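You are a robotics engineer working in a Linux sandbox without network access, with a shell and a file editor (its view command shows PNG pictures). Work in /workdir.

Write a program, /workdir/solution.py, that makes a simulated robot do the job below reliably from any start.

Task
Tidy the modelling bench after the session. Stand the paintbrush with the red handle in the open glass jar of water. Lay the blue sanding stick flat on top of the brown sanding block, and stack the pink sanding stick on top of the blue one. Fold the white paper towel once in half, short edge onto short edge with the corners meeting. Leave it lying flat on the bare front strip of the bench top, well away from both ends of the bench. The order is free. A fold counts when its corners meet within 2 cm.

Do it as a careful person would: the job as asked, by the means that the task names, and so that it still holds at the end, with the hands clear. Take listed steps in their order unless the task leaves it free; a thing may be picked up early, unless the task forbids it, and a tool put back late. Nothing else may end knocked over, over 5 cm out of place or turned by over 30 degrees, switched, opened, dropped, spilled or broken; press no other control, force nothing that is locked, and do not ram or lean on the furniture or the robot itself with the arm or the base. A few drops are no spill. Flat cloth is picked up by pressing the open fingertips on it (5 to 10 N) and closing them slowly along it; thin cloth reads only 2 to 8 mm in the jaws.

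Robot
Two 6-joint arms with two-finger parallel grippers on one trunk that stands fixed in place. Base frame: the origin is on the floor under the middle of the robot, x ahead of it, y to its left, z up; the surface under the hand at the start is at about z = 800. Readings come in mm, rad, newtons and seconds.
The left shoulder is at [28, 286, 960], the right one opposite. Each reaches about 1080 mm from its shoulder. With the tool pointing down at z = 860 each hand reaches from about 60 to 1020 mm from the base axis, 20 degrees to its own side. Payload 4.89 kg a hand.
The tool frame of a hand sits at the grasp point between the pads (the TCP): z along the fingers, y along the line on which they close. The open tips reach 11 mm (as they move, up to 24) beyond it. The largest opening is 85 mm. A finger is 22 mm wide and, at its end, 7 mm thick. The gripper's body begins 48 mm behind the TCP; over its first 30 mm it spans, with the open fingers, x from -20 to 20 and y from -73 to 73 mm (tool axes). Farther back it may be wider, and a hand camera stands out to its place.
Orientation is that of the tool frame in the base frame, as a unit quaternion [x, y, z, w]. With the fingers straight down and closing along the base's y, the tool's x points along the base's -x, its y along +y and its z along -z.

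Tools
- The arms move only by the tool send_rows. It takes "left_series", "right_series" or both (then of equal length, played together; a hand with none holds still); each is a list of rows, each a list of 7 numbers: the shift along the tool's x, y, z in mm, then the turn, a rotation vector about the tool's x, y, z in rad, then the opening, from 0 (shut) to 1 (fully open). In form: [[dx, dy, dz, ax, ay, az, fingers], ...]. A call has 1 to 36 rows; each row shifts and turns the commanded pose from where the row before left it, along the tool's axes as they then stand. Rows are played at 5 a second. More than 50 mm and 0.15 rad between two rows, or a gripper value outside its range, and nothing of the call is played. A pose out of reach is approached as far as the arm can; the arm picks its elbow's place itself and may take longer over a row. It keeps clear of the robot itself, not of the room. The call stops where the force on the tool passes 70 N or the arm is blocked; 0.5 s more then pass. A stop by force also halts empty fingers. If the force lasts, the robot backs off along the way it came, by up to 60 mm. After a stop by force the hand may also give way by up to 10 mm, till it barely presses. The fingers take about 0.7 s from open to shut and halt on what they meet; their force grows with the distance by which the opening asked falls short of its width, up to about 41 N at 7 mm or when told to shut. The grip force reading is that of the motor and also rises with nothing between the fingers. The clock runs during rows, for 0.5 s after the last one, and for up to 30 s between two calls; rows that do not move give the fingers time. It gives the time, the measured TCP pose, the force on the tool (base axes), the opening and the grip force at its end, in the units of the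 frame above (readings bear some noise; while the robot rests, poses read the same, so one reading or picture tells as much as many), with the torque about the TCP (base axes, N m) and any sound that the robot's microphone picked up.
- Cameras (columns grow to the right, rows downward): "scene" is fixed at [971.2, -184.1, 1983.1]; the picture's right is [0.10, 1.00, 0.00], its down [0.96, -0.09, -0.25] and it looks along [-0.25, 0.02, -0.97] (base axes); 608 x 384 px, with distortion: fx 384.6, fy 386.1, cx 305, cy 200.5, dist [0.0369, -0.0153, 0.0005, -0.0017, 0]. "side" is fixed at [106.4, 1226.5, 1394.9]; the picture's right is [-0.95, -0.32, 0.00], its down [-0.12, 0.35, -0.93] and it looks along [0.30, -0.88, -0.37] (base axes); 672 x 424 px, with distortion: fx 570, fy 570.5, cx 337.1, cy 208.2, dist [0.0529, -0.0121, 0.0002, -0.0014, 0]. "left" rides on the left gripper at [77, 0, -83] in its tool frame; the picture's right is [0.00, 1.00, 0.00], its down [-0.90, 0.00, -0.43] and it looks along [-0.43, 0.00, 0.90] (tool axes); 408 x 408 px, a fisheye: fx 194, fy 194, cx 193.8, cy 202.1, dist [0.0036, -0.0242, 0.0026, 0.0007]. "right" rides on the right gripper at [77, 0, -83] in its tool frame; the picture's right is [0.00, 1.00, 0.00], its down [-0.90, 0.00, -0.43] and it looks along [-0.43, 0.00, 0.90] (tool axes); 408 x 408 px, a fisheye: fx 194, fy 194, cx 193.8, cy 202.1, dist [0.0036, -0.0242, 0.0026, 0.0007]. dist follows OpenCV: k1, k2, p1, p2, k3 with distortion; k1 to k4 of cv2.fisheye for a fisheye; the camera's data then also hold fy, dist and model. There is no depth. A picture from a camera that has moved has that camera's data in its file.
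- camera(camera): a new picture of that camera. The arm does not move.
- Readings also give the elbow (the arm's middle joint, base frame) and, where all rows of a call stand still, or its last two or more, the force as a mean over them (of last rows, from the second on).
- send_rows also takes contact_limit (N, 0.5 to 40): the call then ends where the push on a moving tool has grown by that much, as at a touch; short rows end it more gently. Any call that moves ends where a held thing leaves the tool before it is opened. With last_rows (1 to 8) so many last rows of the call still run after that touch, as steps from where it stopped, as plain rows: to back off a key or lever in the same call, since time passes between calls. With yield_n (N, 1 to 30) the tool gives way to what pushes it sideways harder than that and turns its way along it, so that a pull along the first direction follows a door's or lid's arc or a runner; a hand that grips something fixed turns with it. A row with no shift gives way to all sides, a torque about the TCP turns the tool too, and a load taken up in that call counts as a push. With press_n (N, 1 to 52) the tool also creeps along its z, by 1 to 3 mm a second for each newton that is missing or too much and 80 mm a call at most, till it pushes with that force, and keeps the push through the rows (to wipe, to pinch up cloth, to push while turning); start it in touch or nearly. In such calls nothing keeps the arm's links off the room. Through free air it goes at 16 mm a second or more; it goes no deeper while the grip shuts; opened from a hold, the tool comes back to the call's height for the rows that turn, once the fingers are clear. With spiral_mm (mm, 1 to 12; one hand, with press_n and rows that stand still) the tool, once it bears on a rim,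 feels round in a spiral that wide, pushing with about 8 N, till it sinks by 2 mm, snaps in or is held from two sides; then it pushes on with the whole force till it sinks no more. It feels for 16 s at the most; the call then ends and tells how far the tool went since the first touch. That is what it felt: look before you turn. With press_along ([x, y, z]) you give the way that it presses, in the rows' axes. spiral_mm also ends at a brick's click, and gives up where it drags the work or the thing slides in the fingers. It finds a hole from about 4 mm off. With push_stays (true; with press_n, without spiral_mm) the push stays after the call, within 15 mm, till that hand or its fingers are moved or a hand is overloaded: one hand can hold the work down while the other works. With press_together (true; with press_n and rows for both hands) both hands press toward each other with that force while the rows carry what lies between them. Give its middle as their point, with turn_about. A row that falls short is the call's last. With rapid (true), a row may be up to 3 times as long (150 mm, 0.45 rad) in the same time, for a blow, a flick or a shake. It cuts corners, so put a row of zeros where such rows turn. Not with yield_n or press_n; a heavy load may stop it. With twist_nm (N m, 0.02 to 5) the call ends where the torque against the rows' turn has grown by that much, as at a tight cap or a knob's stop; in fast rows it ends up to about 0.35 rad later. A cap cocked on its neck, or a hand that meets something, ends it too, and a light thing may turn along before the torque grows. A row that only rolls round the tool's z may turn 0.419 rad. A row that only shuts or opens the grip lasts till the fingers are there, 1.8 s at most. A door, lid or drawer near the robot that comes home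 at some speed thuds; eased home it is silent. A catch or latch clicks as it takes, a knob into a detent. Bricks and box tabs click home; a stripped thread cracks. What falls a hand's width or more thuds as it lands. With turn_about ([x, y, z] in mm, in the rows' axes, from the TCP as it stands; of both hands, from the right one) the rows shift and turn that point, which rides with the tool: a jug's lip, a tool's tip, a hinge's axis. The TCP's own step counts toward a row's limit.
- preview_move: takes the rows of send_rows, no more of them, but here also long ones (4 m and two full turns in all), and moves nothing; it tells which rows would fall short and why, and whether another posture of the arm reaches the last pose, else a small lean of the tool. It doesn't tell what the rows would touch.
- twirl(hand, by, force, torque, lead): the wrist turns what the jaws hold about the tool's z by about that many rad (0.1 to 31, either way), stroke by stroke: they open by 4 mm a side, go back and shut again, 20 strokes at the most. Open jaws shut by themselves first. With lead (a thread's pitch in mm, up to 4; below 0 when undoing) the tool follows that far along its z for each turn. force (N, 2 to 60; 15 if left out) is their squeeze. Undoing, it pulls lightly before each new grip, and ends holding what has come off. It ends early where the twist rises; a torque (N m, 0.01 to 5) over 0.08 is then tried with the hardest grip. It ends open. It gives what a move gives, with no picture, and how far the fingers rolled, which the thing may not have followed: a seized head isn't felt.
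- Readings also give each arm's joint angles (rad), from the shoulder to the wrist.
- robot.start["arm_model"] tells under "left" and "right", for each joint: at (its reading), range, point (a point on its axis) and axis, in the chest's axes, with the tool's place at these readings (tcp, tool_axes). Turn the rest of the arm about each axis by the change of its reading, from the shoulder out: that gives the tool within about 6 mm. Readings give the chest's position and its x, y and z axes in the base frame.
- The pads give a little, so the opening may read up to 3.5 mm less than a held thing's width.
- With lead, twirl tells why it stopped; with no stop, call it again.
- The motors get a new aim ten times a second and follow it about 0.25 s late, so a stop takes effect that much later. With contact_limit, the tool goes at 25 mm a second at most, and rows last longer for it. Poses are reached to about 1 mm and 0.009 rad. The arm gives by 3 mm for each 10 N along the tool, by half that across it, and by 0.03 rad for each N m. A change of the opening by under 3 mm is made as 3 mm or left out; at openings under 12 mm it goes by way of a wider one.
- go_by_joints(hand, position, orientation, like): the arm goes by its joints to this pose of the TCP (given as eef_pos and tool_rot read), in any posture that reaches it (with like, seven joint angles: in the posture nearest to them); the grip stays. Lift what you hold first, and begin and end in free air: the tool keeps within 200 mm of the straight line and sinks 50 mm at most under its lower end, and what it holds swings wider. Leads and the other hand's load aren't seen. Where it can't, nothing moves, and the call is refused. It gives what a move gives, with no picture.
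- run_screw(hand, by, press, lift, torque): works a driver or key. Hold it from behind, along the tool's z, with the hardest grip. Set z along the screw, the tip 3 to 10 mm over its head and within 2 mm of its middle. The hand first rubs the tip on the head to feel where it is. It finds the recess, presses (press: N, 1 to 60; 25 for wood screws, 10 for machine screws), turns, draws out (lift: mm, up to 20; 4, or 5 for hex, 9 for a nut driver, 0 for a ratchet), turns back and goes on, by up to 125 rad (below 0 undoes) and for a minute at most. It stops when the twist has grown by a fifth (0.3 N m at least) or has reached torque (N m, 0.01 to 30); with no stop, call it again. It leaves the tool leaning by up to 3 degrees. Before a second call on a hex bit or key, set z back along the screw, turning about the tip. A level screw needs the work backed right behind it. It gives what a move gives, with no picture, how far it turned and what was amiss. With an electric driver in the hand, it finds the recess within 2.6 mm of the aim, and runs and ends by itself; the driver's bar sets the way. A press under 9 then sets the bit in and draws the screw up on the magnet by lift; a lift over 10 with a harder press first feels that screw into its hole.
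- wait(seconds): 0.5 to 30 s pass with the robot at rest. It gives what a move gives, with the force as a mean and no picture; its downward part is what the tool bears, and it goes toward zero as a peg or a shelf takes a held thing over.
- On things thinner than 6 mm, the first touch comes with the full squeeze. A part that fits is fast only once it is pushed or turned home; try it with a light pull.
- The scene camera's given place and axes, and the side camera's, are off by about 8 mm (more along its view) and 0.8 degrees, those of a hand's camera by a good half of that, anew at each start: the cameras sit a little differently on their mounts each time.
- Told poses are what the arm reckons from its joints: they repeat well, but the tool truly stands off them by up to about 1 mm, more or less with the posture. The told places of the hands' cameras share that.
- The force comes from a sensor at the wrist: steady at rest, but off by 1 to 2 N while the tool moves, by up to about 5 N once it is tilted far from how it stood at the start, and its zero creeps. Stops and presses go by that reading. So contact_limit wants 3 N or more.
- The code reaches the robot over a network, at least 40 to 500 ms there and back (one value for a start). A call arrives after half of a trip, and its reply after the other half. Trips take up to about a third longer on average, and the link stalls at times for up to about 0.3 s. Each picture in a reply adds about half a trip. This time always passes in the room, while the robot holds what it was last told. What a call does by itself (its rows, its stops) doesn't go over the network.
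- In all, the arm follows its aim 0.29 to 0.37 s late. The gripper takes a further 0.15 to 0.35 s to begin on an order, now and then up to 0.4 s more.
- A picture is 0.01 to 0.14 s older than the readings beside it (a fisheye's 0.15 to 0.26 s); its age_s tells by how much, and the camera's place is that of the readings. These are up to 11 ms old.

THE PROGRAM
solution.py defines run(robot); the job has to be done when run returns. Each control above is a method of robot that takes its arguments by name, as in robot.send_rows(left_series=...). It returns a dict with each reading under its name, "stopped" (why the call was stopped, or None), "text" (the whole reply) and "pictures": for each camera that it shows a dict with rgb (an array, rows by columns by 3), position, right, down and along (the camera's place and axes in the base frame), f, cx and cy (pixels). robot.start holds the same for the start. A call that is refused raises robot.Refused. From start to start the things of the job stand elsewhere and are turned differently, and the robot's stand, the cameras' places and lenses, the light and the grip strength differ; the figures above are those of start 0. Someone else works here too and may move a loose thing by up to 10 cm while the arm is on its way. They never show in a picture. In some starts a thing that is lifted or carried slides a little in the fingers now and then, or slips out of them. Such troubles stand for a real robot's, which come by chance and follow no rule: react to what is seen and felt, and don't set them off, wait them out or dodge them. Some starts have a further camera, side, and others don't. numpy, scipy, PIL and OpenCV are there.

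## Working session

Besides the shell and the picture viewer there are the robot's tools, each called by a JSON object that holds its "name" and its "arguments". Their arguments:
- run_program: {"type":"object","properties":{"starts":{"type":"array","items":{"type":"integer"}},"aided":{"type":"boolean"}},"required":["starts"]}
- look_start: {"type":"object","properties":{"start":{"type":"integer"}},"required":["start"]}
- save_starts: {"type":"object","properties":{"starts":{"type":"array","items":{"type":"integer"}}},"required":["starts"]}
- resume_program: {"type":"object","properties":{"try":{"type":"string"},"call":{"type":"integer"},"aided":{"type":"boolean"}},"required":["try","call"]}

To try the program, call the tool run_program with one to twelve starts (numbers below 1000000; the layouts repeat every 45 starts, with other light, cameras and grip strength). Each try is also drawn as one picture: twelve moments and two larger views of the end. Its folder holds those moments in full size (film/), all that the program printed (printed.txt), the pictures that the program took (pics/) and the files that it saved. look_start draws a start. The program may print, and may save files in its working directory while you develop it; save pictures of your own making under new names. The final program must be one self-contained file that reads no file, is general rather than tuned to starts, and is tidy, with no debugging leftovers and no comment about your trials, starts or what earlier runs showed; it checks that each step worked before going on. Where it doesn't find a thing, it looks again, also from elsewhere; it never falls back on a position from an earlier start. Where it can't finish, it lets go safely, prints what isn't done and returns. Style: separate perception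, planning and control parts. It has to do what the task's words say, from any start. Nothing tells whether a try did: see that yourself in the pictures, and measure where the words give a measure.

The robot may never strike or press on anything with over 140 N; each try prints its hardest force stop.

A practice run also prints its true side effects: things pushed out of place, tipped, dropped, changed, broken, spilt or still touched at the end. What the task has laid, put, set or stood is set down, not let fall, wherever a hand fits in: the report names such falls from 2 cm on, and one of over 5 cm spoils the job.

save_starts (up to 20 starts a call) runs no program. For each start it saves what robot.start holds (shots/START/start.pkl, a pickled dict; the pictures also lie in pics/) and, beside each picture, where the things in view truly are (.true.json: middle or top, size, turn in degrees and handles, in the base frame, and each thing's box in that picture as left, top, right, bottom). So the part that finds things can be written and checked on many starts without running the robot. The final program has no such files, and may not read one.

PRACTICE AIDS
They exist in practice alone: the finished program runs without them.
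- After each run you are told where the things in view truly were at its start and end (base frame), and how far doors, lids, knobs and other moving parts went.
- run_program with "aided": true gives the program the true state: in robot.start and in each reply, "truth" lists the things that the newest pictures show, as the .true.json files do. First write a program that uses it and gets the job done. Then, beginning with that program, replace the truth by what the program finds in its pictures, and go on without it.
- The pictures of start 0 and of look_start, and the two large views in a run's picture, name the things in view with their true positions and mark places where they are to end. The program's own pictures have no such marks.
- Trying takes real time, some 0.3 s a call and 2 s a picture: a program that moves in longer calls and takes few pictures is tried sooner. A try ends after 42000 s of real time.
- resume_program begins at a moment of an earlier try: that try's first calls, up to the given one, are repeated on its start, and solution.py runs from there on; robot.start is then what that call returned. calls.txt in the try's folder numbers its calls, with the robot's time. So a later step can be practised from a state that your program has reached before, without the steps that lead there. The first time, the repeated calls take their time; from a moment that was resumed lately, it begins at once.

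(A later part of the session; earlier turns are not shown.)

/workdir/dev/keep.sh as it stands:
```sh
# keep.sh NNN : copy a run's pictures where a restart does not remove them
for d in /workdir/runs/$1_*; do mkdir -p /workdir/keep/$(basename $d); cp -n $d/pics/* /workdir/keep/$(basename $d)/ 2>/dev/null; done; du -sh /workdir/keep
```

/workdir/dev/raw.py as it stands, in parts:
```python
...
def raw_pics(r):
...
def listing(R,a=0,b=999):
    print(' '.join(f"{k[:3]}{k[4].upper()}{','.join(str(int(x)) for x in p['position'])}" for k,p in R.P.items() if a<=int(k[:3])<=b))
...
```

{"name": "run_program", "arguments": {"starts": [3076,3077,3078,3080,3081,3084,3087,3088,3089,3090,3091,3092]}}

```text
start 3076: the program ran to its end; ended at 280 s after 129 calls; force stops 0; side effects: none; picture: runs/027_start3076/film.png
truly, at the start (base frame, mm): wide brush middle [733.0, -292.0, 804.0], turned 94.0 degrees; rinse jar middle [627.0, -486.0, 837.0], turned -5.0 degrees; medium sanding stick middle [720.0, 316.0, 804.0], turned 75.0 degrees; coarse sanding block middle [850.0, -202.0, 817.0], turned -20.0 degrees; fine sanding stick middle [498.0, 286.0, 804.0], turned -40.0 degrees; paper towel middle [620.0, 0.0, 801.0], its own corners [[486.0, -86.0, 803.0], [764.0, -69.0, 804.0], [755.0, 86.0, 800.0], [476.0, 68.0, 803.0]], 100% lying open; bench front top [595.0, -50.0, 800.0], turned -90.0 degrees
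truly, at the end (base frame, mm): wide brush middle [652.0, -489.0, 883.0], turned 172.0 degrees; rinse jar middle [627.0, -486.0, 837.0], turned -5.0 degrees; medium sanding stick middle [849.0, -203.0, 836.0], turned -20.0 degrees; coarse sanding block middle [850.0, -202.0, 817.0], turned -20.0 degrees; fine sanding stick middle [849.0, -203.0, 844.0], turned 160.0 degrees; paper towel middle [603.0, 0.0, 801.0], its own corners [[543.0, -78.0, 803.0], [535.0, -78.0, 800.0], [535.0, 78.0, 800.0], [540.0, 77.0, 804.0]], 49% lying open; bench front top [595.0, -50.0, 800.0], turned -90.0 degrees; paint shaker plug middle [600.0, 803.0, 880.0], turned 0.0 degrees; vice screw bar middle [445.0, -840.0, 846.0], turned to 0.0 degrees (shut 0.0, open 200.0); vice jaw middle [532.0, -840.0, 850.0], slid to 0.0 (shut 0.0, open 80.0)
truly, parts that move: black clamp handle turns from 0 (shut) to 40 (open) degrees: -0 at the start, -0 to -0 on the way, -0 at the end; booth fan switch turns from -13 (shut) to 13 (open) degrees: -13 at the start, -13 to -13 on the way, -13 at the end; booth light switch turns from -13 (shut) to 13 (open) degrees: -13 at the start, -13 to -13 on the way, -13 at the end; vice screw bar turns from 0 (shut) to 200 (open) degrees: 0 at the start, 0 to 0 on the way, 0 at the end; vice jaw slides from 0 (shut) to 80 (open) mm: 0 at the start, 0 to 0 on the way, 0 at the end; turntable plate turns from 0 (shut) to 360 (open) degrees: 0 at the start, 0 to 0 on the way, 0 at the end
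The bench is tidy.

start 3077: the program ran to its end; ended at 321 s after 132 calls; force stops 0; side effects: none; picture: runs/027_start3077/film.png
truly, at the start (base frame, mm): wide brush middle [594.0, -401.0, 804.0], turned 21.0 degrees; rinse jar middle [492.0, -159.0, 837.0], turned -130.0 degrees; medium sanding stick middle [700.0, 400.0, 804.0], turned -132.0 degrees; coarse sanding block middle [864.0, -177.0, 817.0], turned -20.0 degrees; fine sanding stick middle [522.0, 345.0, 804.0], turned -102.0 degrees; paper towel middle [620.0, 0.0, 801.0], its own corners [[486.0, -86.0, 803.0], [764.0, -69.0, 804.0], [755.0, 86.0, 800.0], [476.0, 69.0, 803.0]], 100% lying open; bench front top [595.0, -50.0, 800.0], turned -90.0 degrees; display base middle [830.0, -325.0, 810.0], turned -90.0 degrees; round brush middle [851.0, -444.0, 804.0], turned 4.0 degrees; booth fan switch middle [854.0, -536.0, 831.0], turned to -13.0 degrees (shut -13.0, open 13.0); fine brush middle [860.0, -477.0, 804.0], turned 7.0 degrees; booth light switch middle [854.0, -564.0, 831.0], turned to -13.0 degrees (shut -13.0, open 13.0); twin booster model middle [853.0, 47.0, 818.0], turned -126.0 degrees
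truly, at the end (base frame, mm): wide brush middle [514.0, -147.0, 883.0], turned -149.0 degrees; rinse jar middle [492.0, -159.0, 837.0], turned -130.0 degrees; medium sanding stick middle [863.0, -176.0, 836.0], turned -20.0 degrees; coarse sanding block middle [864.0, -177.0, 817.0], turned -20.0 degrees; fine sanding stick middle [864.0, -176.0, 844.0], turned 159.0 degrees; paper towel middle [608.0, -1.0, 804.0], its own corners [[544.0, -79.0, 804.0], [549.0, -80.0, 800.0], [544.0, 75.0, 800.0], [545.0, 76.0, 806.0]], 44% lying open; bench front top [595.0, -50.0, 800.0], turned -90.0 degrees; vice screw bar middle [445.0, -840.0, 846.0], turned to 0.0 degrees (shut 0.0, open 200.0); vice jaw middle [532.0, -840.0, 850.0], slid to 0.0 (shut 0.0, open 80.0)
truly, parts that move: booth fan switch turns from -13 (shut) to 13 (open) degrees: -13 at the start, -13 to -13 on the way, -13 at the end; booth light switch turns from -13 (shut) to 13 (open) degrees: -13 at the start, -13 to -13 on the way, -13 at the end; black clamp handle turns from 0 (shut) to 40 (open) degrees: -0 at the start, -0 to -0 on the way, -0 at the end; vice screw bar turns from 0 (shut) to 200 (open) degrees: 0 at the start, 0 to 0 on the way, 0 at the end; vice jaw slides from 0 (shut) to 80 (open) mm: 0 at the start, 0 to 0 on the way, 0 at the end; shaker switch turns from -13 (shut) to 13 (open) degrees: -13 at the start, -13 to -13 on the way, -13 at the end
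The bench is tidy.

start 3078: the program ran to its end; ended at 338 s after 153 calls; force stops 0; side effects: none; picture: runs/027_start3078/film.png
truly, at the start (base frame, mm): wide brush middle [652.0, -205.0, 804.0], turned 14.0 degrees; rinse jar middle [520.0, -421.0, 837.0], turned 49.0 degrees; medium sanding stick middle [514.0, 342.0, 804.0], turned -28.0 degrees; coarse sanding block middle [972.0, -189.0, 817.0], turned -160.0 degrees; fine sanding stick middle [490.0, 134.0, 804.0], turned -64.0 degrees; paper towel middle [620.0, -1.0, 801.0], its own corners [[486.0, -87.0, 803.0], [764.0, -69.0, 804.0], [754.0, 86.0, 800.0], [476.0, 67.0, 803.0]], 100% lying open; bench front top [595.0, -50.0, 800.0], turned -90.0 degrees
truly, at the end (base frame, mm): wide brush middle [537.0, -440.0, 883.0], turned 135.0 degrees; rinse jar middle [520.0, -421.0, 837.0], turned 49.0 degrees; medium sanding stick middle [975.0, -189.0, 836.0], turned -160.0 degrees; coarse sanding block middle [972.0, -189.0, 817.0], turned -160.0 degrees; fine sanding stick middle [975.0, -189.0, 844.0], turned -161.0 degrees; paper towel middle [601.0, -2.0, 801.0], its own corners [[537.0, -80.0, 804.0], [538.0, -82.0, 800.0], [533.0, 73.0, 800.0], [534.0, 74.0, 804.0]], 47% lying open; bench front top [595.0, -50.0, 800.0], turned -90.0 degrees; paint shaker plug middle [600.0, 803.0, 880.0], turned 0.0 degrees; vice screw bar middle [445.0, -840.0, 846.0], turned to 0.0 degrees (shut 0.0, open 200.0); vice jaw middle [532.0, -840.0, 850.0], slid to 0.0 (shut 0.0, open 80.0); paint shaker cord middle [716.0, 704.0, 807.0]
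truly, parts that move: black clamp handle turns from 0 (shut) to 40 (open) degrees: -0 at the start, -0 to -0 on the way, -0 at the end; booth fan switch turns from -13 (shut) to 13 (open) degrees: -13 at the start, -13 to -13 on the way, -13 at the end; booth light switch turns from -13 (shut) to 13 (open) degrees: -13 at the start, -13 to -13 on the way, -13 at the end; vice screw bar turns from 0 (shut) to 200 (open) degrees: 0 at the start, 0 to 0 on the way, 0 at the end; vice jaw slides from 0 (shut) to 80 (open) mm: 0 at the start, 0 to 0 on the way, 0 at the end; daylight lamp switch turns from -13 (shut) to 13 (open) degrees: 13 at the start, 13 to 13 on the way, 13 at the end
The bench is tidy.

start 3080: the program ran to its end; ended at 319 s after 114 calls; force stops 0; side effects: none; picture: runs/027_start3080/film.png
truly, at the start (base frame, mm): wide brush middle [517.0, -351.0, 804.0], turned -49.0 degrees; rinse jar middle [687.0, -419.0, 837.0], turned -142.0 degrees; medium sanding stick middle [595.0, 187.0, 804.0], turned 52.0 degrees; coarse sanding block middle [1038.0, -243.0, 817.0], turned 146.0 degrees; fine sanding stick middle [699.0, 295.0, 804.0], turned 107.0 degrees; paper towel middle [620.0, -50.0, 801.0], its own corners [[486.0, -136.0, 803.0], [764.0, -119.0, 804.0], [755.0, 36.0, 800.0], [476.0, 19.0, 803.0]], 100% lying open; bench front top [595.0, -100.0, 800.0], turned -90.0 degrees
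truly, at the end (base frame, mm): wide brush middle [712.0, -418.0, 883.0], turned -180.0 degrees; rinse jar middle [687.0, -419.0, 837.0], turned -142.0 degrees; medium sanding stick middle [1035.0, -241.0, 836.0], turned -20.0 degrees; coarse sanding block middle [1038.0, -243.0, 817.0], turned 146.0 degrees; fine sanding stick middle [1032.0, -241.0, 844.0], turned -20.0 degrees; paper towel middle [603.0, -1.0, 801.0], its own corners [[542.0, -78.0, 804.0], [541.0, -84.0, 800.0], [531.0, 70.0, 800.0], [541.0, 77.0, 804.0]], 49% lying open; bench front top [595.0, -100.0, 800.0], turned -90.0 degrees; vice screw bar middle [445.0, -890.0, 846.0], turned to 0.0 degrees (shut 0.0, open 200.0)
truly, parts that move: black clamp handle turns from 0 (shut) to 40 (open) degrees: -0 at the start, -0 to -0 on the way, -0 at the end; booth fan switch turns from -13 (shut) to 13 (open) degrees: -13 at the start, -13 to -13 on the way, -13 at the end; booth light switch turns from -13 (shut) to 13 (open) degrees: -13 at the start, -13 to -13 on the way, -13 at the end; daylight lamp switch turns from -13 (shut) to 13 (open) degrees: 13 at the start, 13 to 13 on the way, 13 at the end; vice screw bar turns from 0 (shut) to 200 (open) degrees: 0 at the start, 0 to 0 on the way, 0 at the end
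The bench is tidy.

start 3081: the program ran to its end; ended at 274 s after 114 calls; force stops 0; side effects: none; picture: runs/027_start3081/film.png
truly, at the start (base frame, mm): wide brush middle [503.0, -181.0, 804.0], turned -100.0 degrees; rinse jar middle [672.0, -348.0, 837.0], turned -93.0 degrees; medium sanding stick middle [709.0, 290.0, 804.0], turned -116.0 degrees; coarse sanding block middle [843.0, -145.0, 817.0], turned 135.0 degrees; fine sanding stick middle [578.0, 475.0, 804.0], turned 26.0 degrees; paper towel middle [620.0, 0.0, 801.0], its own corners [[486.0, -86.0, 803.0], [764.0, -69.0, 804.0], [755.0, 86.0, 800.0], [476.0, 68.0, 803.0]], 100% lying open; bench front top [595.0, -50.0, 800.0], turned -90.0 degrees; twin booster model middle [853.0, 46.0, 818.0], turned -126.0 degrees; unpainted model wing middle [800.0, 375.0, 802.0], turned -95.0 degrees
truly, at the end (base frame, mm): wide brush middle [697.0, -345.0, 883.0], turned -174.0 degrees; rinse jar middle [672.0, -348.0, 837.0], turned -93.0 degrees; medium sanding stick middle [843.0, -145.0, 836.0], turned -45.0 degrees; coarse sanding block middle [843.0, -145.0, 817.0], turned 135.0 degrees; fine sanding stick middle [843.0, -146.0, 844.0], turned 134.0 degrees; paper towel middle [586.0, 26.0, 802.0], its own corners [[522.0, -51.0, 804.0], [521.0, -54.0, 800.0], [518.0, 101.0, 800.0], [522.0, 104.0, 804.0]], 49% lying open; bench front top [595.0, -50.0, 800.0], turned -90.0 degrees; vice screw bar middle [445.0, -840.0, 846.0], turned to 0.0 degrees (shut 0.0, open 200.0); vice jaw middle [532.0, -840.0, 850.0], slid to 0.0 (shut 0.0, open 80.0)
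truly, parts that move: black clamp handle turns from 0 (shut) to 40 (open) degrees: -0 at the start, -0 to -0 on the way, -0 at the end; booth fan switch turns from -13 (shut) to 13 (open) degrees: -13 at the start, -13 to -13 on the way, -13 at the end; booth light switch turns from -13 (shut) to 13 (open) degrees: -13 at the start, -13 to -13 on the way, -13 at the end; vice screw bar turns from 0 (shut) to 200 (open) degrees: 0 at the start, 0 to 0 on the way, 0 at the end; shaker switch turns from -13 (shut) to 13 (open) degrees: -13 at the start, -13 to -13 on the way, -13 at the end; vice jaw slides from 0 (shut) to 80 (open) mm: 0 at the start, 0 to 0 on the way, 0 at the end; shaker jar holder turns from -50 (shut) to 50 (open) degrees: 0 at the start, 0 to 0 on the way, 0 at the end
The bench is tidy.

start 3084: the program ran to its end; ended at 270 s after 111 calls; force stops 0; side effects: none; picture: runs/027_start3084/film.png
truly, at the start (base frame, mm): wide brush middle [428.0, -490.0, 804.0], turned 80.0 degrees; rinse jar middle [571.0, -403.0, 837.0], turned 172.0 degrees; medium sanding stick middle [625.0, 164.0, 804.0], turned 109.0 degrees; coarse sanding block middle [977.0, -166.0, 817.0], turned 57.0 degrees; fine sanding stick middle [450.0, 205.0, 804.0], turned -48.0 degrees; paper towel middle [570.0, -50.0, 801.0], its own corners [[436.0, -136.0, 803.0], [714.0, -119.0, 804.0], [705.0, 36.0, 800.0], [426.0, 19.0, 803.0]], 100% lying open; bench front top [545.0, -100.0, 800.0], turned -90.0 degrees
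truly, at the end (base frame, mm): wide brush middle [596.0, -402.0, 883.0], turned -178.0 degrees; rinse jar middle [571.0, -403.0, 837.0], turned 172.0 degrees; medium sanding stick middle [976.0, -167.0, 836.0], turned 58.0 degrees; coarse sanding block middle [977.0, -166.0, 817.0], turned 57.0 degrees; fine sanding stick middle [975.0, -166.0, 844.0], turned -122.0 degrees; paper towel middle [568.0, -52.0, 802.0], its own corners [[507.0, -130.0, 803.0], [503.0, -133.0, 800.0], [498.0, 22.0, 800.0], [504.0, 24.0, 804.0]], 50% lying open; bench front top [545.0, -100.0, 800.0], turned -90.0 degrees; paint shaker plug middle [550.0, 753.0, 880.0], turned 0.0 degrees; reflector lamp plug middle [665.0, 753.0, 880.0], turned 0.0 degrees; paint shaker cord middle [666.0, 654.0, 807.0]; stirring stick middle [715.0, 420.0, 801.0], turned -87.0 degrees; vice screw bar middle [395.0, -890.0, 846.0], turned to 0.0 degrees (shut 0.0, open 200.0); vice jaw middle [482.0, -890.0, 850.0], slid to 0.0 (shut 0.0, open 80.0); reflector lamp cord middle [708.0, 710.0, 809.0]
truly, parts that move: black clamp handle turns from 0 (shut) to 40 (open) degrees: -0 at the start, -0 to -0 on the way, -0 at the end; booth fan switch turns from -13 (shut) to 13 (open) degrees: -13 at the start, -13 to -13 on the way, -13 at the end; booth light switch turns from -13 (shut) to 13 (open) degrees: -13 at the start, -13 to -13 on the way, -13 at the end; daylight lamp switch turns from -13 (shut) to 13 (open) degrees: 13 at the start, 13 to 13 on the way, 13 at the end; vice screw bar turns from 0 (shut) to 200 (open) degrees: 0 at the start, 0 to 0 on the way, 0 at the end; vice jaw slides from 0 (shut) to 80 (open) mm: 0 at the start, 0 to 0 on the way, 0 at the end
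The bench is tidy.

start 3087: the program ran to its end; ended at 238 s after 112 calls; force stops 0; side effects: none; picture: runs/027_start3087/film.png
truly, at the start (base frame, mm): wide brush middle [472.0, -447.0, 804.0], turned -16.0 degrees; rinse jar middle [531.0, -342.0, 837.0], turned 137.0 degrees; medium sanding stick middle [578.0, 247.0, 804.0], turned 72.0 degrees; coarse sanding block middle [908.0, -292.0, 817.0], turned -118.0 degrees; fine sanding stick middle [404.0, 418.0, 804.0], turned 50.0 degrees; paper towel middle [520.0, -100.0, 801.0], its own corners [[385.0, -186.0, 803.0], [664.0, -169.0, 804.0], [655.0, -14.0, 800.0], [376.0, -31.0, 803.0]], 100% lying open; bench front top [495.0, -150.0, 800.0], turned -90.0 degrees; display base middle [730.0, -425.0, 810.0], turned -90.0 degrees; round brush middle [751.0, -544.0, 804.0], turned 4.0 degrees; fine brush middle [760.0, -577.0, 804.0], turned 7.0 degrees
truly, at the end (base frame, mm): wide brush middle [555.0, -349.0, 883.0], turned 168.0 degrees; rinse jar middle [531.0, -342.0, 837.0], turned 137.0 degrees; medium sanding stick middle [908.0, -291.0, 836.0], turned 61.0 degrees; coarse sanding block middle [908.0, -292.0, 817.0], turned -118.0 degrees; fine sanding stick middle [909.0, -292.0, 844.0], turned 61.0 degrees; paper towel middle [517.0, -101.0, 802.0], its own corners [[454.0, -181.0, 804.0], [455.0, -181.0, 800.0], [449.0, -26.0, 800.0], [449.0, -26.0, 804.0]], 47% lying open; bench front top [495.0, -150.0, 800.0], turned -90.0 degrees; paint shaker plug middle [500.0, 703.0, 880.0], turned 0.0 degrees; reflector lamp plug middle [615.0, 703.0, 880.0], turned 0.0 degrees; paint shaker cord middle [616.0, 604.0, 807.0]; reflector lamp cord middle [658.0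, 659.0, 809.0]; stirring stick middle [665.0, 370.0, 801.0], turned -87.0 degrees; shaker switch middle [748.0, 466.0, 832.0], turned to -13.0 degrees (shut -13.0, open 13.0); coarse sanding stick middle [725.0, 420.0, 804.0], turned -93.0 degrees; display base middle [730.0, -425.0, 810.0], turned -90.0 degrees; round brush middle [751.0, -544.0, 804.0], turned 4.0 degrees
truly, parts that move: black clamp handle turns from 0 (shut) to 40 (open) degrees: -0 at the start, -0 to -0 on the way, -0 at the end; booth fan switch turns from -13 (shut) to 13 (open) degrees: -13 at the start, -13 to -13 on the way, -13 at the end; booth light switch turns from -13 (shut) to 13 (open) degrees: -13 at the start, -13 to -13 on the way, -13 at the end; daylight lamp switch turns from -13 (shut) to 13 (open) degrees: 13 at the start, 13 to 13 on the way, 13 at the end; shaker switch turns from -13 (shut) to 13 (open) degrees: -13 at the start, -13 to -13 on the way, -13 at the end; shaker jar holder turns from -50 (shut) to 50 (open) degrees: 0 at the start, 0 to 0 on the way, 0 at the end
The bench is tidy.

start 3088: the program ran to its end; ended at 306 s after 135 calls; force stops 0; side effects: none; picture: runs/027_start3088/film.png
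truly, at the start (base frame, mm): wide brush middle [288.0, -199.0, 804.0], turned 89.0 degrees; rinse jar middle [278.0, -433.0, 837.0], turned 100.0 degrees; medium sanding stick middle [388.0, 454.0, 804.0], turned -79.0 degrees; coarse sanding block middle [764.0, -163.0, 817.0], turned -115.0 degrees; fine sanding stick middle [339.0, 223.0, 804.0], turned -156.0 degrees; paper towel middle [420.0, 0.0, 801.0], its own corners [[286.0, -86.0, 803.0], [564.0, -69.0, 804.0], [555.0, 86.0, 800.0], [276.0, 69.0, 803.0]], 100% lying open; bench front top [395.0, -50.0, 800.0], turned -90.0 degrees; twin booster model middle [653.0, 47.0, 818.0], turned -126.0 degrees; curled sandpaper middle [710.0, 23.0, 804.0], its own corners [[710.0, 52.0, 802.0], [684.0, 12.0, 802.0], [711.0, -5.0, 802.0], [737.0, 35.0, 802.0]], 100% lying open; black clamp handle middle [675.0, 305.0, 807.0], turned to -0.0 degrees (shut 0.0, open 40.0); cutting mat middle [722.0, 1.0, 801.0], turned -90.0 degrees; primer jar lid middle [828.0, 186.0, 853.0], turned -73.0 degrees; spring clamp middle [687.0, 317.0, 807.0], turned -52.0 degrees; flat sandpaper middle [706.0, 301.0, 800.0], its own corners [[679.0, 316.0, 800.0], [701.0, 271.0, 800.0], [732.0, 287.0, 800.0], [710.0, 331.0, 800.0]], 100% lying open; display base middle [630.0, -325.0, 810.0], turned -90.0 degrees; unpainted model wing middle [600.0, 375.0, 802.0], turned -95.0 degrees
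truly, at the end (base frame, mm): wide brush middle [260.0, -451.0, 883.0], turned 44.0 degrees; rinse jar middle [278.0, -433.0, 837.0], turned 100.0 degrees; medium sanding stick middle [764.0, -162.0, 836.0], turned -115.0 degrees; coarse sanding block middle [765.0, -162.0, 817.0], turned -115.0 degrees; fine sanding stick middle [764.0, -162.0, 844.0], turned -115.0 degrees; paper towel middle [420.0, 2.0, 801.0], its own corners [[356.0, -71.0, 804.0], [351.0, -76.0, 800.0], [354.0, 79.0, 800.0], [363.0, 84.0, 804.0]], 47% lying open; bench front top [395.0, -50.0, 800.0], turned -90.0 degrees; stirring stick middle [565.0, 470.0, 801.0], turned -87.0 degrees; paint shaker cord middle [516.0, 704.0, 807.0]; shaker switch middle [648.0, 566.0, 832.0], turned to -13.0 degrees (shut -13.0, open 13.0); coarse sanding stick middle [625.0, 520.0, 804.0], turned -93.0 degrees; booth fan switch middle [654.0, -536.0, 831.0], turned to -13.0 degrees (shut -13.0, open 13.0); booth light switch middle [654.0, -564.0, 831.0], turned to -13.0 degrees (shut -13.0, open 13.0); reflector lamp plug middle [515.0, 803.0, 880.0], turned 0.0 degrees; unpainted model wing middle [600.0, 375.0, 802.0], turned -95.0 degrees; fine brush middle [660.0, -477.0, 804.0], turned 7.0 degrees
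truly, parts that move: black clamp handle turns from 0 (shut) to 40 (open) degrees: -0 at the start, -0 to -0 on the way, -0 at the end; booth fan switch turns from -13 (shut) to 13 (open) degrees: -13 at the start, -13 to -13 on the way, -13 at the end; shaker switch turns from -13 (shut) to 13 (open) degrees: -13 at the start, -13 to -13 on the way, -13 at the end; vice jaw slides from 0 (shut) to 80 (open) mm: 0 at the start, 0 to 0 on the way, 0 at the end; vice screw bar turns from 0 (shut) to 200 (open) degrees: 0 at the start, 0 to 0 on the way, 0 at the end; booth light switch turns from -13 (shut) to 13 (open) degrees: -13 at the start, -13 to -13 on the way, -13 at the end; shaker jar holder turns from -50 (shut) to 50 (open) degrees: 0 at the start, 0 to 0 on the way, 0 at the end
Setback: stopped in row 20 (right hand): the held thing left the tool; the commanded pose is now the measured one
The bench is tidy.

start 3089: the program ran to its end; ended at 295 s after 134 calls; force stops 0; side effects: none; picture: runs/027_start3089/film.png
truly, at the start (base frame, mm): wide brush middle [473.0, -443.0, 804.0], turned 87.0 degrees; rinse jar middle [548.0, -448.0, 837.0], turned -17.0 degrees; medium sanding stick middle [701.0, 395.0, 804.0], turned 67.0 degrees; coarse sanding block middle [860.0, -170.0, 817.0], turned 139.0 degrees; fine sanding stick middle [490.0, 209.0, 804.0], turned -87.0 degrees; paper towel middle [620.0, 0.0, 801.0], its own corners [[486.0, -86.0, 803.0], [764.0, -69.0, 804.0], [755.0, 86.0, 800.0], [476.0, 69.0, 803.0]], 100% lying open; bench front top [595.0, -50.0, 800.0], turned -90.0 degrees
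truly, at the end (base frame, mm): wide brush middle [573.0, -450.0, 883.0], turned 175.0 degrees; rinse jar middle [548.0, -448.0, 837.0], turned -17.0 degrees; medium sanding stick middle [859.0, -170.0, 836.0], turned 140.0 degrees; coarse sanding block middle [860.0, -170.0, 817.0], turned 139.0 degrees; fine sanding stick middle [858.0, -170.0, 844.0], turned -40.0 degrees; paper towel middle [600.0, -2.0, 802.0], its own corners [[539.0, -83.0, 804.0], [536.0, -79.0, 800.0], [534.0, 76.0, 800.0], [531.0, 71.0, 804.0]], 47% lying open; bench front top [595.0, -50.0, 800.0], turned -90.0 degrees; vice screw bar middle [445.0, -840.0, 846.0], turned to 0.0 degrees (shut 0.0, open 200.0); vice jaw middle [532.0, -840.0, 850.0], slid to 0.0 (shut 0.0, open 80.0)
truly, parts that move: black clamp handle turns from 0 (shut) to 40 (open) degrees: -0 at the start, -0 to -0 on the way, -0 at the end; booth fan switch turns from -13 (shut) to 13 (open) degrees: -13 at the start, -13 to -13 on the way, -13 at the end; booth light switch turns from -13 (shut) to 13 (open) degrees: -13 at the start, -13 to -13 on the way, -13 at the end; vice jaw slides from 0 (shut) to 80 (open) mm: 0 at the start, 0 to 0 on the way, 0 at the end; vice screw bar turns from 0 (shut) to 200 (open) degrees: 0 at the start, 0 to 0 on the way, 0 at the end; turntable plate turns from 0 (shut) to 360 (open) degrees: 0 at the start, 0 to 0 on the way, 0 at the end; shaker jar holder turns from -50 (shut) to 50 (open) degrees: 0 at the start, 0 to 0 on the way, 0 at the end; shaker switch turns from -13 (shut) to 13 (open) degrees: -13 at the start, -13 to -13 on the way, -13 at the end
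The bench is tidy.

start 3090: the program ran to its end; ended at 299 s after 129 calls; force stops 0; side effects: none; picture: runs/027_start3090/film.png
truly, at the start (base frame, mm): wide brush middle [312.0, -438.0, 804.0], turned -74.0 degrees; rinse jar middle [431.0, -160.0, 837.0], turned 118.0 degrees; medium sanding stick middle [408.0, 478.0, 804.0], turned 48.0 degrees; coarse sanding block middle [572.0, -81.0, 817.0], turned -16.0 degrees; fine sanding stick middle [287.0, 471.0, 804.0], turned 121.0 degrees; paper towel middle [370.0, 50.0, 801.0], its own corners [[236.0, -36.0, 803.0], [514.0, -19.0, 804.0], [505.0, 136.0, 800.0], [226.0, 119.0, 803.0]], 100% lying open; bench front top [345.0, 0.0, 800.0], turned -90.0 degrees; display base middle [580.0, -275.0, 810.0], turned -90.0 degrees; twin booster model middle [603.0, 96.0, 818.0], turned -126.0 degrees; primer jar lid middle [778.0, 236.0, 853.0], turned -73.0 degrees; black clamp handle middle [625.0, 355.0, 807.0], turned to -0.0 degrees (shut 0.0, open 40.0); round brush middle [601.0, -394.0, 804.0], turned 4.0 degrees; curled sandpaper middle [660.0, 73.0, 804.0], its own corners [[660.0, 102.0, 802.0], [634.0, 62.0, 802.0], [661.0, 44.0, 802.0], [687.0, 85.0, 802.0]], 100% lying open; spring clamp middle [637.0, 367.0, 807.0], turned -52.0 degrees; flat sandpaper middle [656.0, 351.0, 800.0], its own corners [[629.0, 366.0, 800.0], [651.0, 321.0, 800.0], [682.0, 336.0, 800.0], [660.0, 381.0, 800.0]], 100% lying open; fine brush middle [610.0, -427.0, 804.0], turned 7.0 degrees
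truly, at the end (base frame, mm): wide brush middle [456.0, -165.0, 883.0], turned 169.0 degrees; rinse jar middle [431.0, -160.0, 837.0], turned 118.0 degrees; medium sanding stick middle [572.0, -81.0, 836.0], turned -17.0 degrees; coarse sanding block middle [572.0, -81.0, 817.0], turned -16.0 degrees; fine sanding stick middle [561.0, -78.0, 844.0], turned -16.0 degrees; paper towel middle [365.0, 49.0, 801.0], its own corners [[305.0, -31.0, 804.0], [302.0, -31.0, 800.0], [297.0, 124.0, 800.0], [298.0, 124.0, 804.0]], 48% lying open; bench front top [345.0, 0.0, 800.0], turned -90.0 degrees; stirring stick middle [515.0, 520.0, 801.0], turned -87.0 degrees; booth fan switch middle [604.0, -486.0, 831.0], turned to -13.0 degrees (shut -13.0, open 13.0); unpainted model wing middle [550.0, 425.0, 802.0], turned -95.0 degrees; coarse sanding stick middle [575.0, 570.0, 804.0], turned -93.0 degrees; fine brush middle [610.0, -427.0, 804.0], turned 7.0 degrees; shaker jar holder middle [665.0, 650.0, 872.0], turned to 0.0 degrees (shut -50.0, open 50.0); round brush middle [601.0, -394.0, 804.0], turned 4.0 degrees; paint shaker cord middle [466.0, 754.0, 807.0]; vice jaw middle [282.0, -790.0, 850.0], slid to 0.0 (shut 0.0, open 80.0)
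truly, parts that move: black clamp handle turns from 0 (shut) to 40 (open) degrees: -0 at the start, -0 to -0 on the way, -0 at the end; booth fan switch turns from -13 (shut) to 13 (open) degrees: -13 at the start, -13 to -13 on the way, -13 at the end; booth light switch turns from -13 (shut) to 13 (open) degrees: -13 at the start, -13 to -13 on the way, -13 at the end; vice jaw slides from 0 (shut) to 80 (open) mm: 0 at the start, 0 to 0 on the way, 0 at the end; shaker jar holder turns from -50 (shut) to 50 (open) degrees: 0 at the start, 0 to 0 on the way, 0 at the end; shaker switch turns from -13 (shut) to 13 (open) degrees: -13 at the start, -13 to -13 on the way, -13 at the end
The bench is tidy.

start 3091: the program ran to its end; ended at 256 s after 112 calls; force stops 0; side effects: none; picture: runs/027_start3091/film.png
truly, at the start (base frame, mm): wide brush middle [535.0, -512.0, 804.0], turned -38.0 degrees; rinse jar middle [513.0, -215.0, 837.0], turned 9.0 degrees; medium sanding stick middle [483.0, 283.0, 804.0], turned 53.0 degrees; coarse sanding block middle [783.0, -171.0, 817.0], turned 81.0 degrees; fine sanding stick middle [378.0, 247.0, 804.0], turned 100.0 degrees; paper towel middle [520.0, 0.0, 801.0], its own corners [[386.0, -86.0, 803.0], [664.0, -69.0, 804.0], [655.0, 86.0, 800.0], [376.0, 69.0, 803.0]], 100% lying open; bench front top [495.0, -50.0, 800.0], turned -90.0 degrees; display base middle [730.0, -325.0, 810.0], turned -90.0 degrees; round brush middle [751.0, -444.0, 804.0], turned 4.0 degrees; fine brush middle [760.0, -477.0, 804.0], turned 7.0 degrees; booth fan switch middle [754.0, -536.0, 831.0], turned to -13.0 degrees (shut -13.0, open 13.0)
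truly, at the end (base frame, mm): wide brush middle [536.0, -205.0, 883.0], turned -158.0 degrees; rinse jar middle [513.0, -215.0, 837.0], turned 9.0 degrees; medium sanding stick middle [784.0, -172.0, 836.0], turned 81.0 degrees; coarse sanding block middle [784.0, -171.0, 817.0], turned 81.0 degrees; fine sanding stick middle [783.0, -172.0, 844.0], turned 81.0 degrees; paper towel middle [515.0, -1.0, 801.0], its own corners [[455.0, -82.0, 804.0], [451.0, -79.0, 800.0], [448.0, 76.0, 800.0], [447.0, 72.0, 804.0]], 47% lying open; bench front top [495.0, -50.0, 800.0], turned -90.0 degrees; stirring stick middle [665.0, 470.0, 801.0], turned -87.0 degrees; paint shaker cord middle [616.0, 704.0, 807.0]; vice jaw middle [432.0, -840.0, 850.0], slid to 0.0 (shut 0.0, open 80.0); vice screw bar middle [345.0, -840.0, 846.0], turned to 0.0 degrees (shut 0.0, open 200.0); reflector lamp plug middle [615.0, 803.0, 880.0], turned 0.0 degrees; coarse sanding stick middle [725.0, 520.0, 804.0], turned -93.0 degrees; unpainted model wing middle [700.0, 375.0, 802.0], turned -95.0 degrees; booth fan switch middle [754.0, -536.0, 831.0], turned to -13.0 degrees (shut -13.0, open 13.0); reflector lamp cord middle [658.0, 759.0, 809.0]
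truly, parts that move: booth fan switch turns from -13 (shut) to 13 (open) degrees: -13 at the start, -13 to -13 on the way, -13 at the end; black clamp handle turns from 0 (shut) to 40 (open) degrees: -0 at the start, -0 to -0 on the way, -0 at the end; booth light switch turns from -13 (shut) to 13 (open) degrees: -13 at the start, -13 to -13 on the way, -13 at the end; vice jaw slides from 0 (shut) to 80 (open) mm: 0 at the start, 0 to 0 on the way, 0 at the end; vice screw bar turns from 0 (shut) to 200 (open) degrees: 0 at the start, 0 to 0 on the way, 0 at the end
The bench is tidy.

start 3092: the program ran to its end; ended at 251 s after 112 calls; force stops 0; side effects: none; picture: runs/027_start3092/film.png
truly, at the start (base frame, mm): wide brush middle [467.0, -248.0, 804.0], turned -86.0 degrees; rinse jar middle [495.0, -416.0, 837.0], turned -83.0 degrees; medium sanding stick middle [579.0, 337.0, 804.0], turned -58.0 degrees; coarse sanding block middle [705.0, -144.0, 817.0], turned -130.0 degrees; fine sanding stick middle [407.0, 423.0, 804.0], turned -155.0 degrees; paper towel middle [520.0, 0.0, 801.0], its own corners [[386.0, -86.0, 803.0], [664.0, -69.0, 804.0], [655.0, 86.0, 800.0], [376.0, 69.0, 803.0]], 100% lying open; bench front top [495.0, -50.0, 800.0], turned -90.0 degrees; display base middle [730.0, -325.0, 810.0], turned -90.0 degrees; round brush middle [751.0, -444.0, 804.0], turned 4.0 degrees; twin booster model middle [753.0, 46.0, 818.0], turned -126.0 degrees; fine brush middle [760.0, -477.0, 804.0], turned 7.0 degrees; booth fan switch middle [754.0, -536.0, 831.0], turned to -13.0 degrees (shut -13.0, open 13.0); booth light switch middle [754.0, -564.0, 831.0], turned to -13.0 degrees (shut -13.0, open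 13.0); black clamp handle middle [775.0, 305.0, 807.0], turned to -0.0 degrees (shut 0.0, open 40.0); curled sandpaper middle [810.0, 23.0, 804.0], its own corners [[810.0, 52.0, 802.0], [784.0, 12.0, 802.0], [811.0, -6.0, 802.0], [837.0, 35.0, 802.0]], 100% lying open; unpainted model wing middle [700.0, 375.0, 802.0], turned -95.0 degrees
truly, at the end (base frame, mm): wide brush middle [512.0, -435.0, 883.0], turned 135.0 degrees; rinse jar middle [495.0, -416.0, 837.0], turned -83.0 degrees; medium sanding stick middle [704.0, -143.0, 836.0], turned -130.0 degrees; coarse sanding block middle [705.0, -144.0, 817.0], turned -130.0 degrees; fine sanding stick middle [704.0, -144.0, 844.0], turned 50.0 degrees; paper towel middle [515.0, -1.0, 801.0], its own corners [[455.0, -80.0, 804.0], [451.0, -81.0, 800.0], [447.0, 74.0, 800.0], [450.0, 75.0, 804.0]], 48% lying open; bench front top [495.0, -50.0, 800.0], turned -90.0 degrees; stirring stick middle [665.0, 470.0, 801.0], turned -87.0 degrees; vice jaw middle [432.0, -840.0, 850.0], slid to 0.0 (shut 0.0, open 80.0); vice screw bar middle [345.0, -840.0, 846.0], turned to 0.0 degrees (shut 0.0, open 200.0); coarse sanding stick middle [725.0, 520.0, 804.0], turned -93.0 degrees; unpainted model wing middle [700.0, 375.0, 802.0], turned -95.0 degrees; shaker switch middle [748.0, 566.0, 832.0], turned to -13.0 degrees (shut -13.0, open 13.0); fine brush middle [760.0, -477.0, 804.0], turned 7.0 degrees; round brush middle [751.0, -444.0, 804.0], turned 4.0 degrees
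truly, parts that move: booth fan switch turns from -13 (shut) to 13 (open) degrees: -13 at the start, -13 to -13 on the way, -13 at the end; booth light switch turns from -13 (shut) to 13 (open) degrees: -13 at the start, -13 to -13 on the way, -13 at the end; black clamp handle turns from 0 (shut) to 40 (open) degrees: -0 at the start, -0 to -0 on the way, -0 at the end; vice jaw slides from 0 (shut) to 80 (open) mm: 0 at the start, 0 to 0 on the way, 0 at the end; vice screw bar turns from 0 (shut) to 200 (open) degrees: 0 at the start, 0 to 0 on the way, 0 at the end; shaker switch turns from -13 (shut) to 13 (open) degrees: -13 at the start, -13 to -13 on the way, -13 at the end
The bench is tidy.
```

```bash
cd /workdir; cmp solution.py versions/v3.py && echo same; sh dev/keep.sh 027
cd dev; python - <<'E'
from raw import *
for r in ('027_start3077','027_start3090','027_start3078'):
    class R: P=raw_pics(r)
    print(r); listing(R,15)
E
ls ../runs/027_start3077/film
```

```text
same
903M	/workdir/keep
027_start3077
015L541,331,1157 016R541,-379,1155 020L647,343,983 022L647,343,950 030L646,343,937 033L517,168,933 039L516,170,978 044R668,172,981 046R671,171,948 054R671,171,937 057R801,-220,996 059R789,-150,964 065R790,-150,1010 068R534,406,991 070R534,405,961 077R533,404,948 081R871,-223,1014 083R919,-195,984 089R920,-196,1029 092R808,-231,1052 094R849,-125,1075 097L605,139,1037 098R627,-138,1036 100L605,139,963 101R627,-137,962 117L603,139,1036 118R604,-137,1035 122R614,-391,1002 124R616,-390,970 131R616,-390,957 133R408,-209,1013 136R409,-208,991 146R371,-230,986 148R809,-230,1052 150R850,-124,1075 153R567,-37,1075 155R591,51,1075 157R452,-196,1136 159R477,-107,1136
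027_start3090
015L289,379,1155 016R293,-330,1157 020L353,421,983 023L354,420,950 031L354,421,938 034L552,-8,995 036L497,-58,966 042L498,-58,1011 047R272,490,1010 049R275,489,976 056R275,491,964 059R547,-115,1029 061R581,-83,999 067R582,-84,1046 070R534,-116,1076 072R558,-29,1075 075L354,187,1036 076R376,-87,1036 078L354,187,963 079R378,-87,962 093L367,188,1036 094R369,-87,1036 098R335,-523,957 100R337,-521,924 107R337,-520,913 110R281,-178,906 115R280,-178,950 118R328,-221,1002 120R327,-221,969 127R327,-220,958 129R336,-144,1014 131R336,-143,990 141R291,-135,986 144R534,-118,1075 146R517,-26,1053 148R333,13,1076 151R355,99,1076 153R393,-196,1136 155R415,-110,1137
027_start3078
015L542,329,1156 016R543,-378,1156 021L580,306,983 023L582,306,950 030L581,306,938 033L568,169,933 039L568,169,980 044R686,169,1003 046R686,170,969 053R685,169,959 057R998,-244,1015 059R1013,-174,986 065R1015,-173,1033 068R471,170,1004 070R472,171,971 077R473,172,959 080R984,-225,1025 082R990,-182,995 088R989,-182,1042 091R907,-257,1026 093R881,-163,1026 096R991,-182,1043 098R990,-181,1010 105R992,-182,998 107R996,-225,1022 109R1015,-172,993 115R1016,-173,1037 118R906,-255,1025 120R882,-163,1026 122L606,137,1037 123R629,-138,1036 126L606,139,963 127R629,-138,962 140L604,139,1037 141R604,-138,1035 145R675,-189,1003 147R675,-190,969 153R674,-190,958 156R452,-350,1015 158R450,-351,990 168R420,-320,986 170R906,-255,1027 172R882,-163,1026 174R569,-36,1076 177R592,50,1076 179R483,-456,1136 181R506,-369,1136
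00_0s.png
01_18s.png
02_57s.png
03_70s.png
04_90s.png
05_109s.png
06_132s.png
07_163s.png
08_210s.png
09_237s.png
10_282s.png
11_321s.png
```

```bash
cd /workdir; ls; cmp solution.py versions/v3.py && echo same; wc -l solution.py; ls keep | tail -20
```

```text
dev
keep
pics
runs
shots
solution.py
src
start0
versions
view
same
1671 solution.py
025_start3027
025_start3028
025_start3029
025_start3030
026_start3031
026_start3032
026_start3033
026_start3035
027_start3076
027_start3077
027_start3078
027_start3080
027_start3081
027_start3084
027_start3087
027_start3088
027_start3089
027_start3090
027_start3091
027_start3092
```

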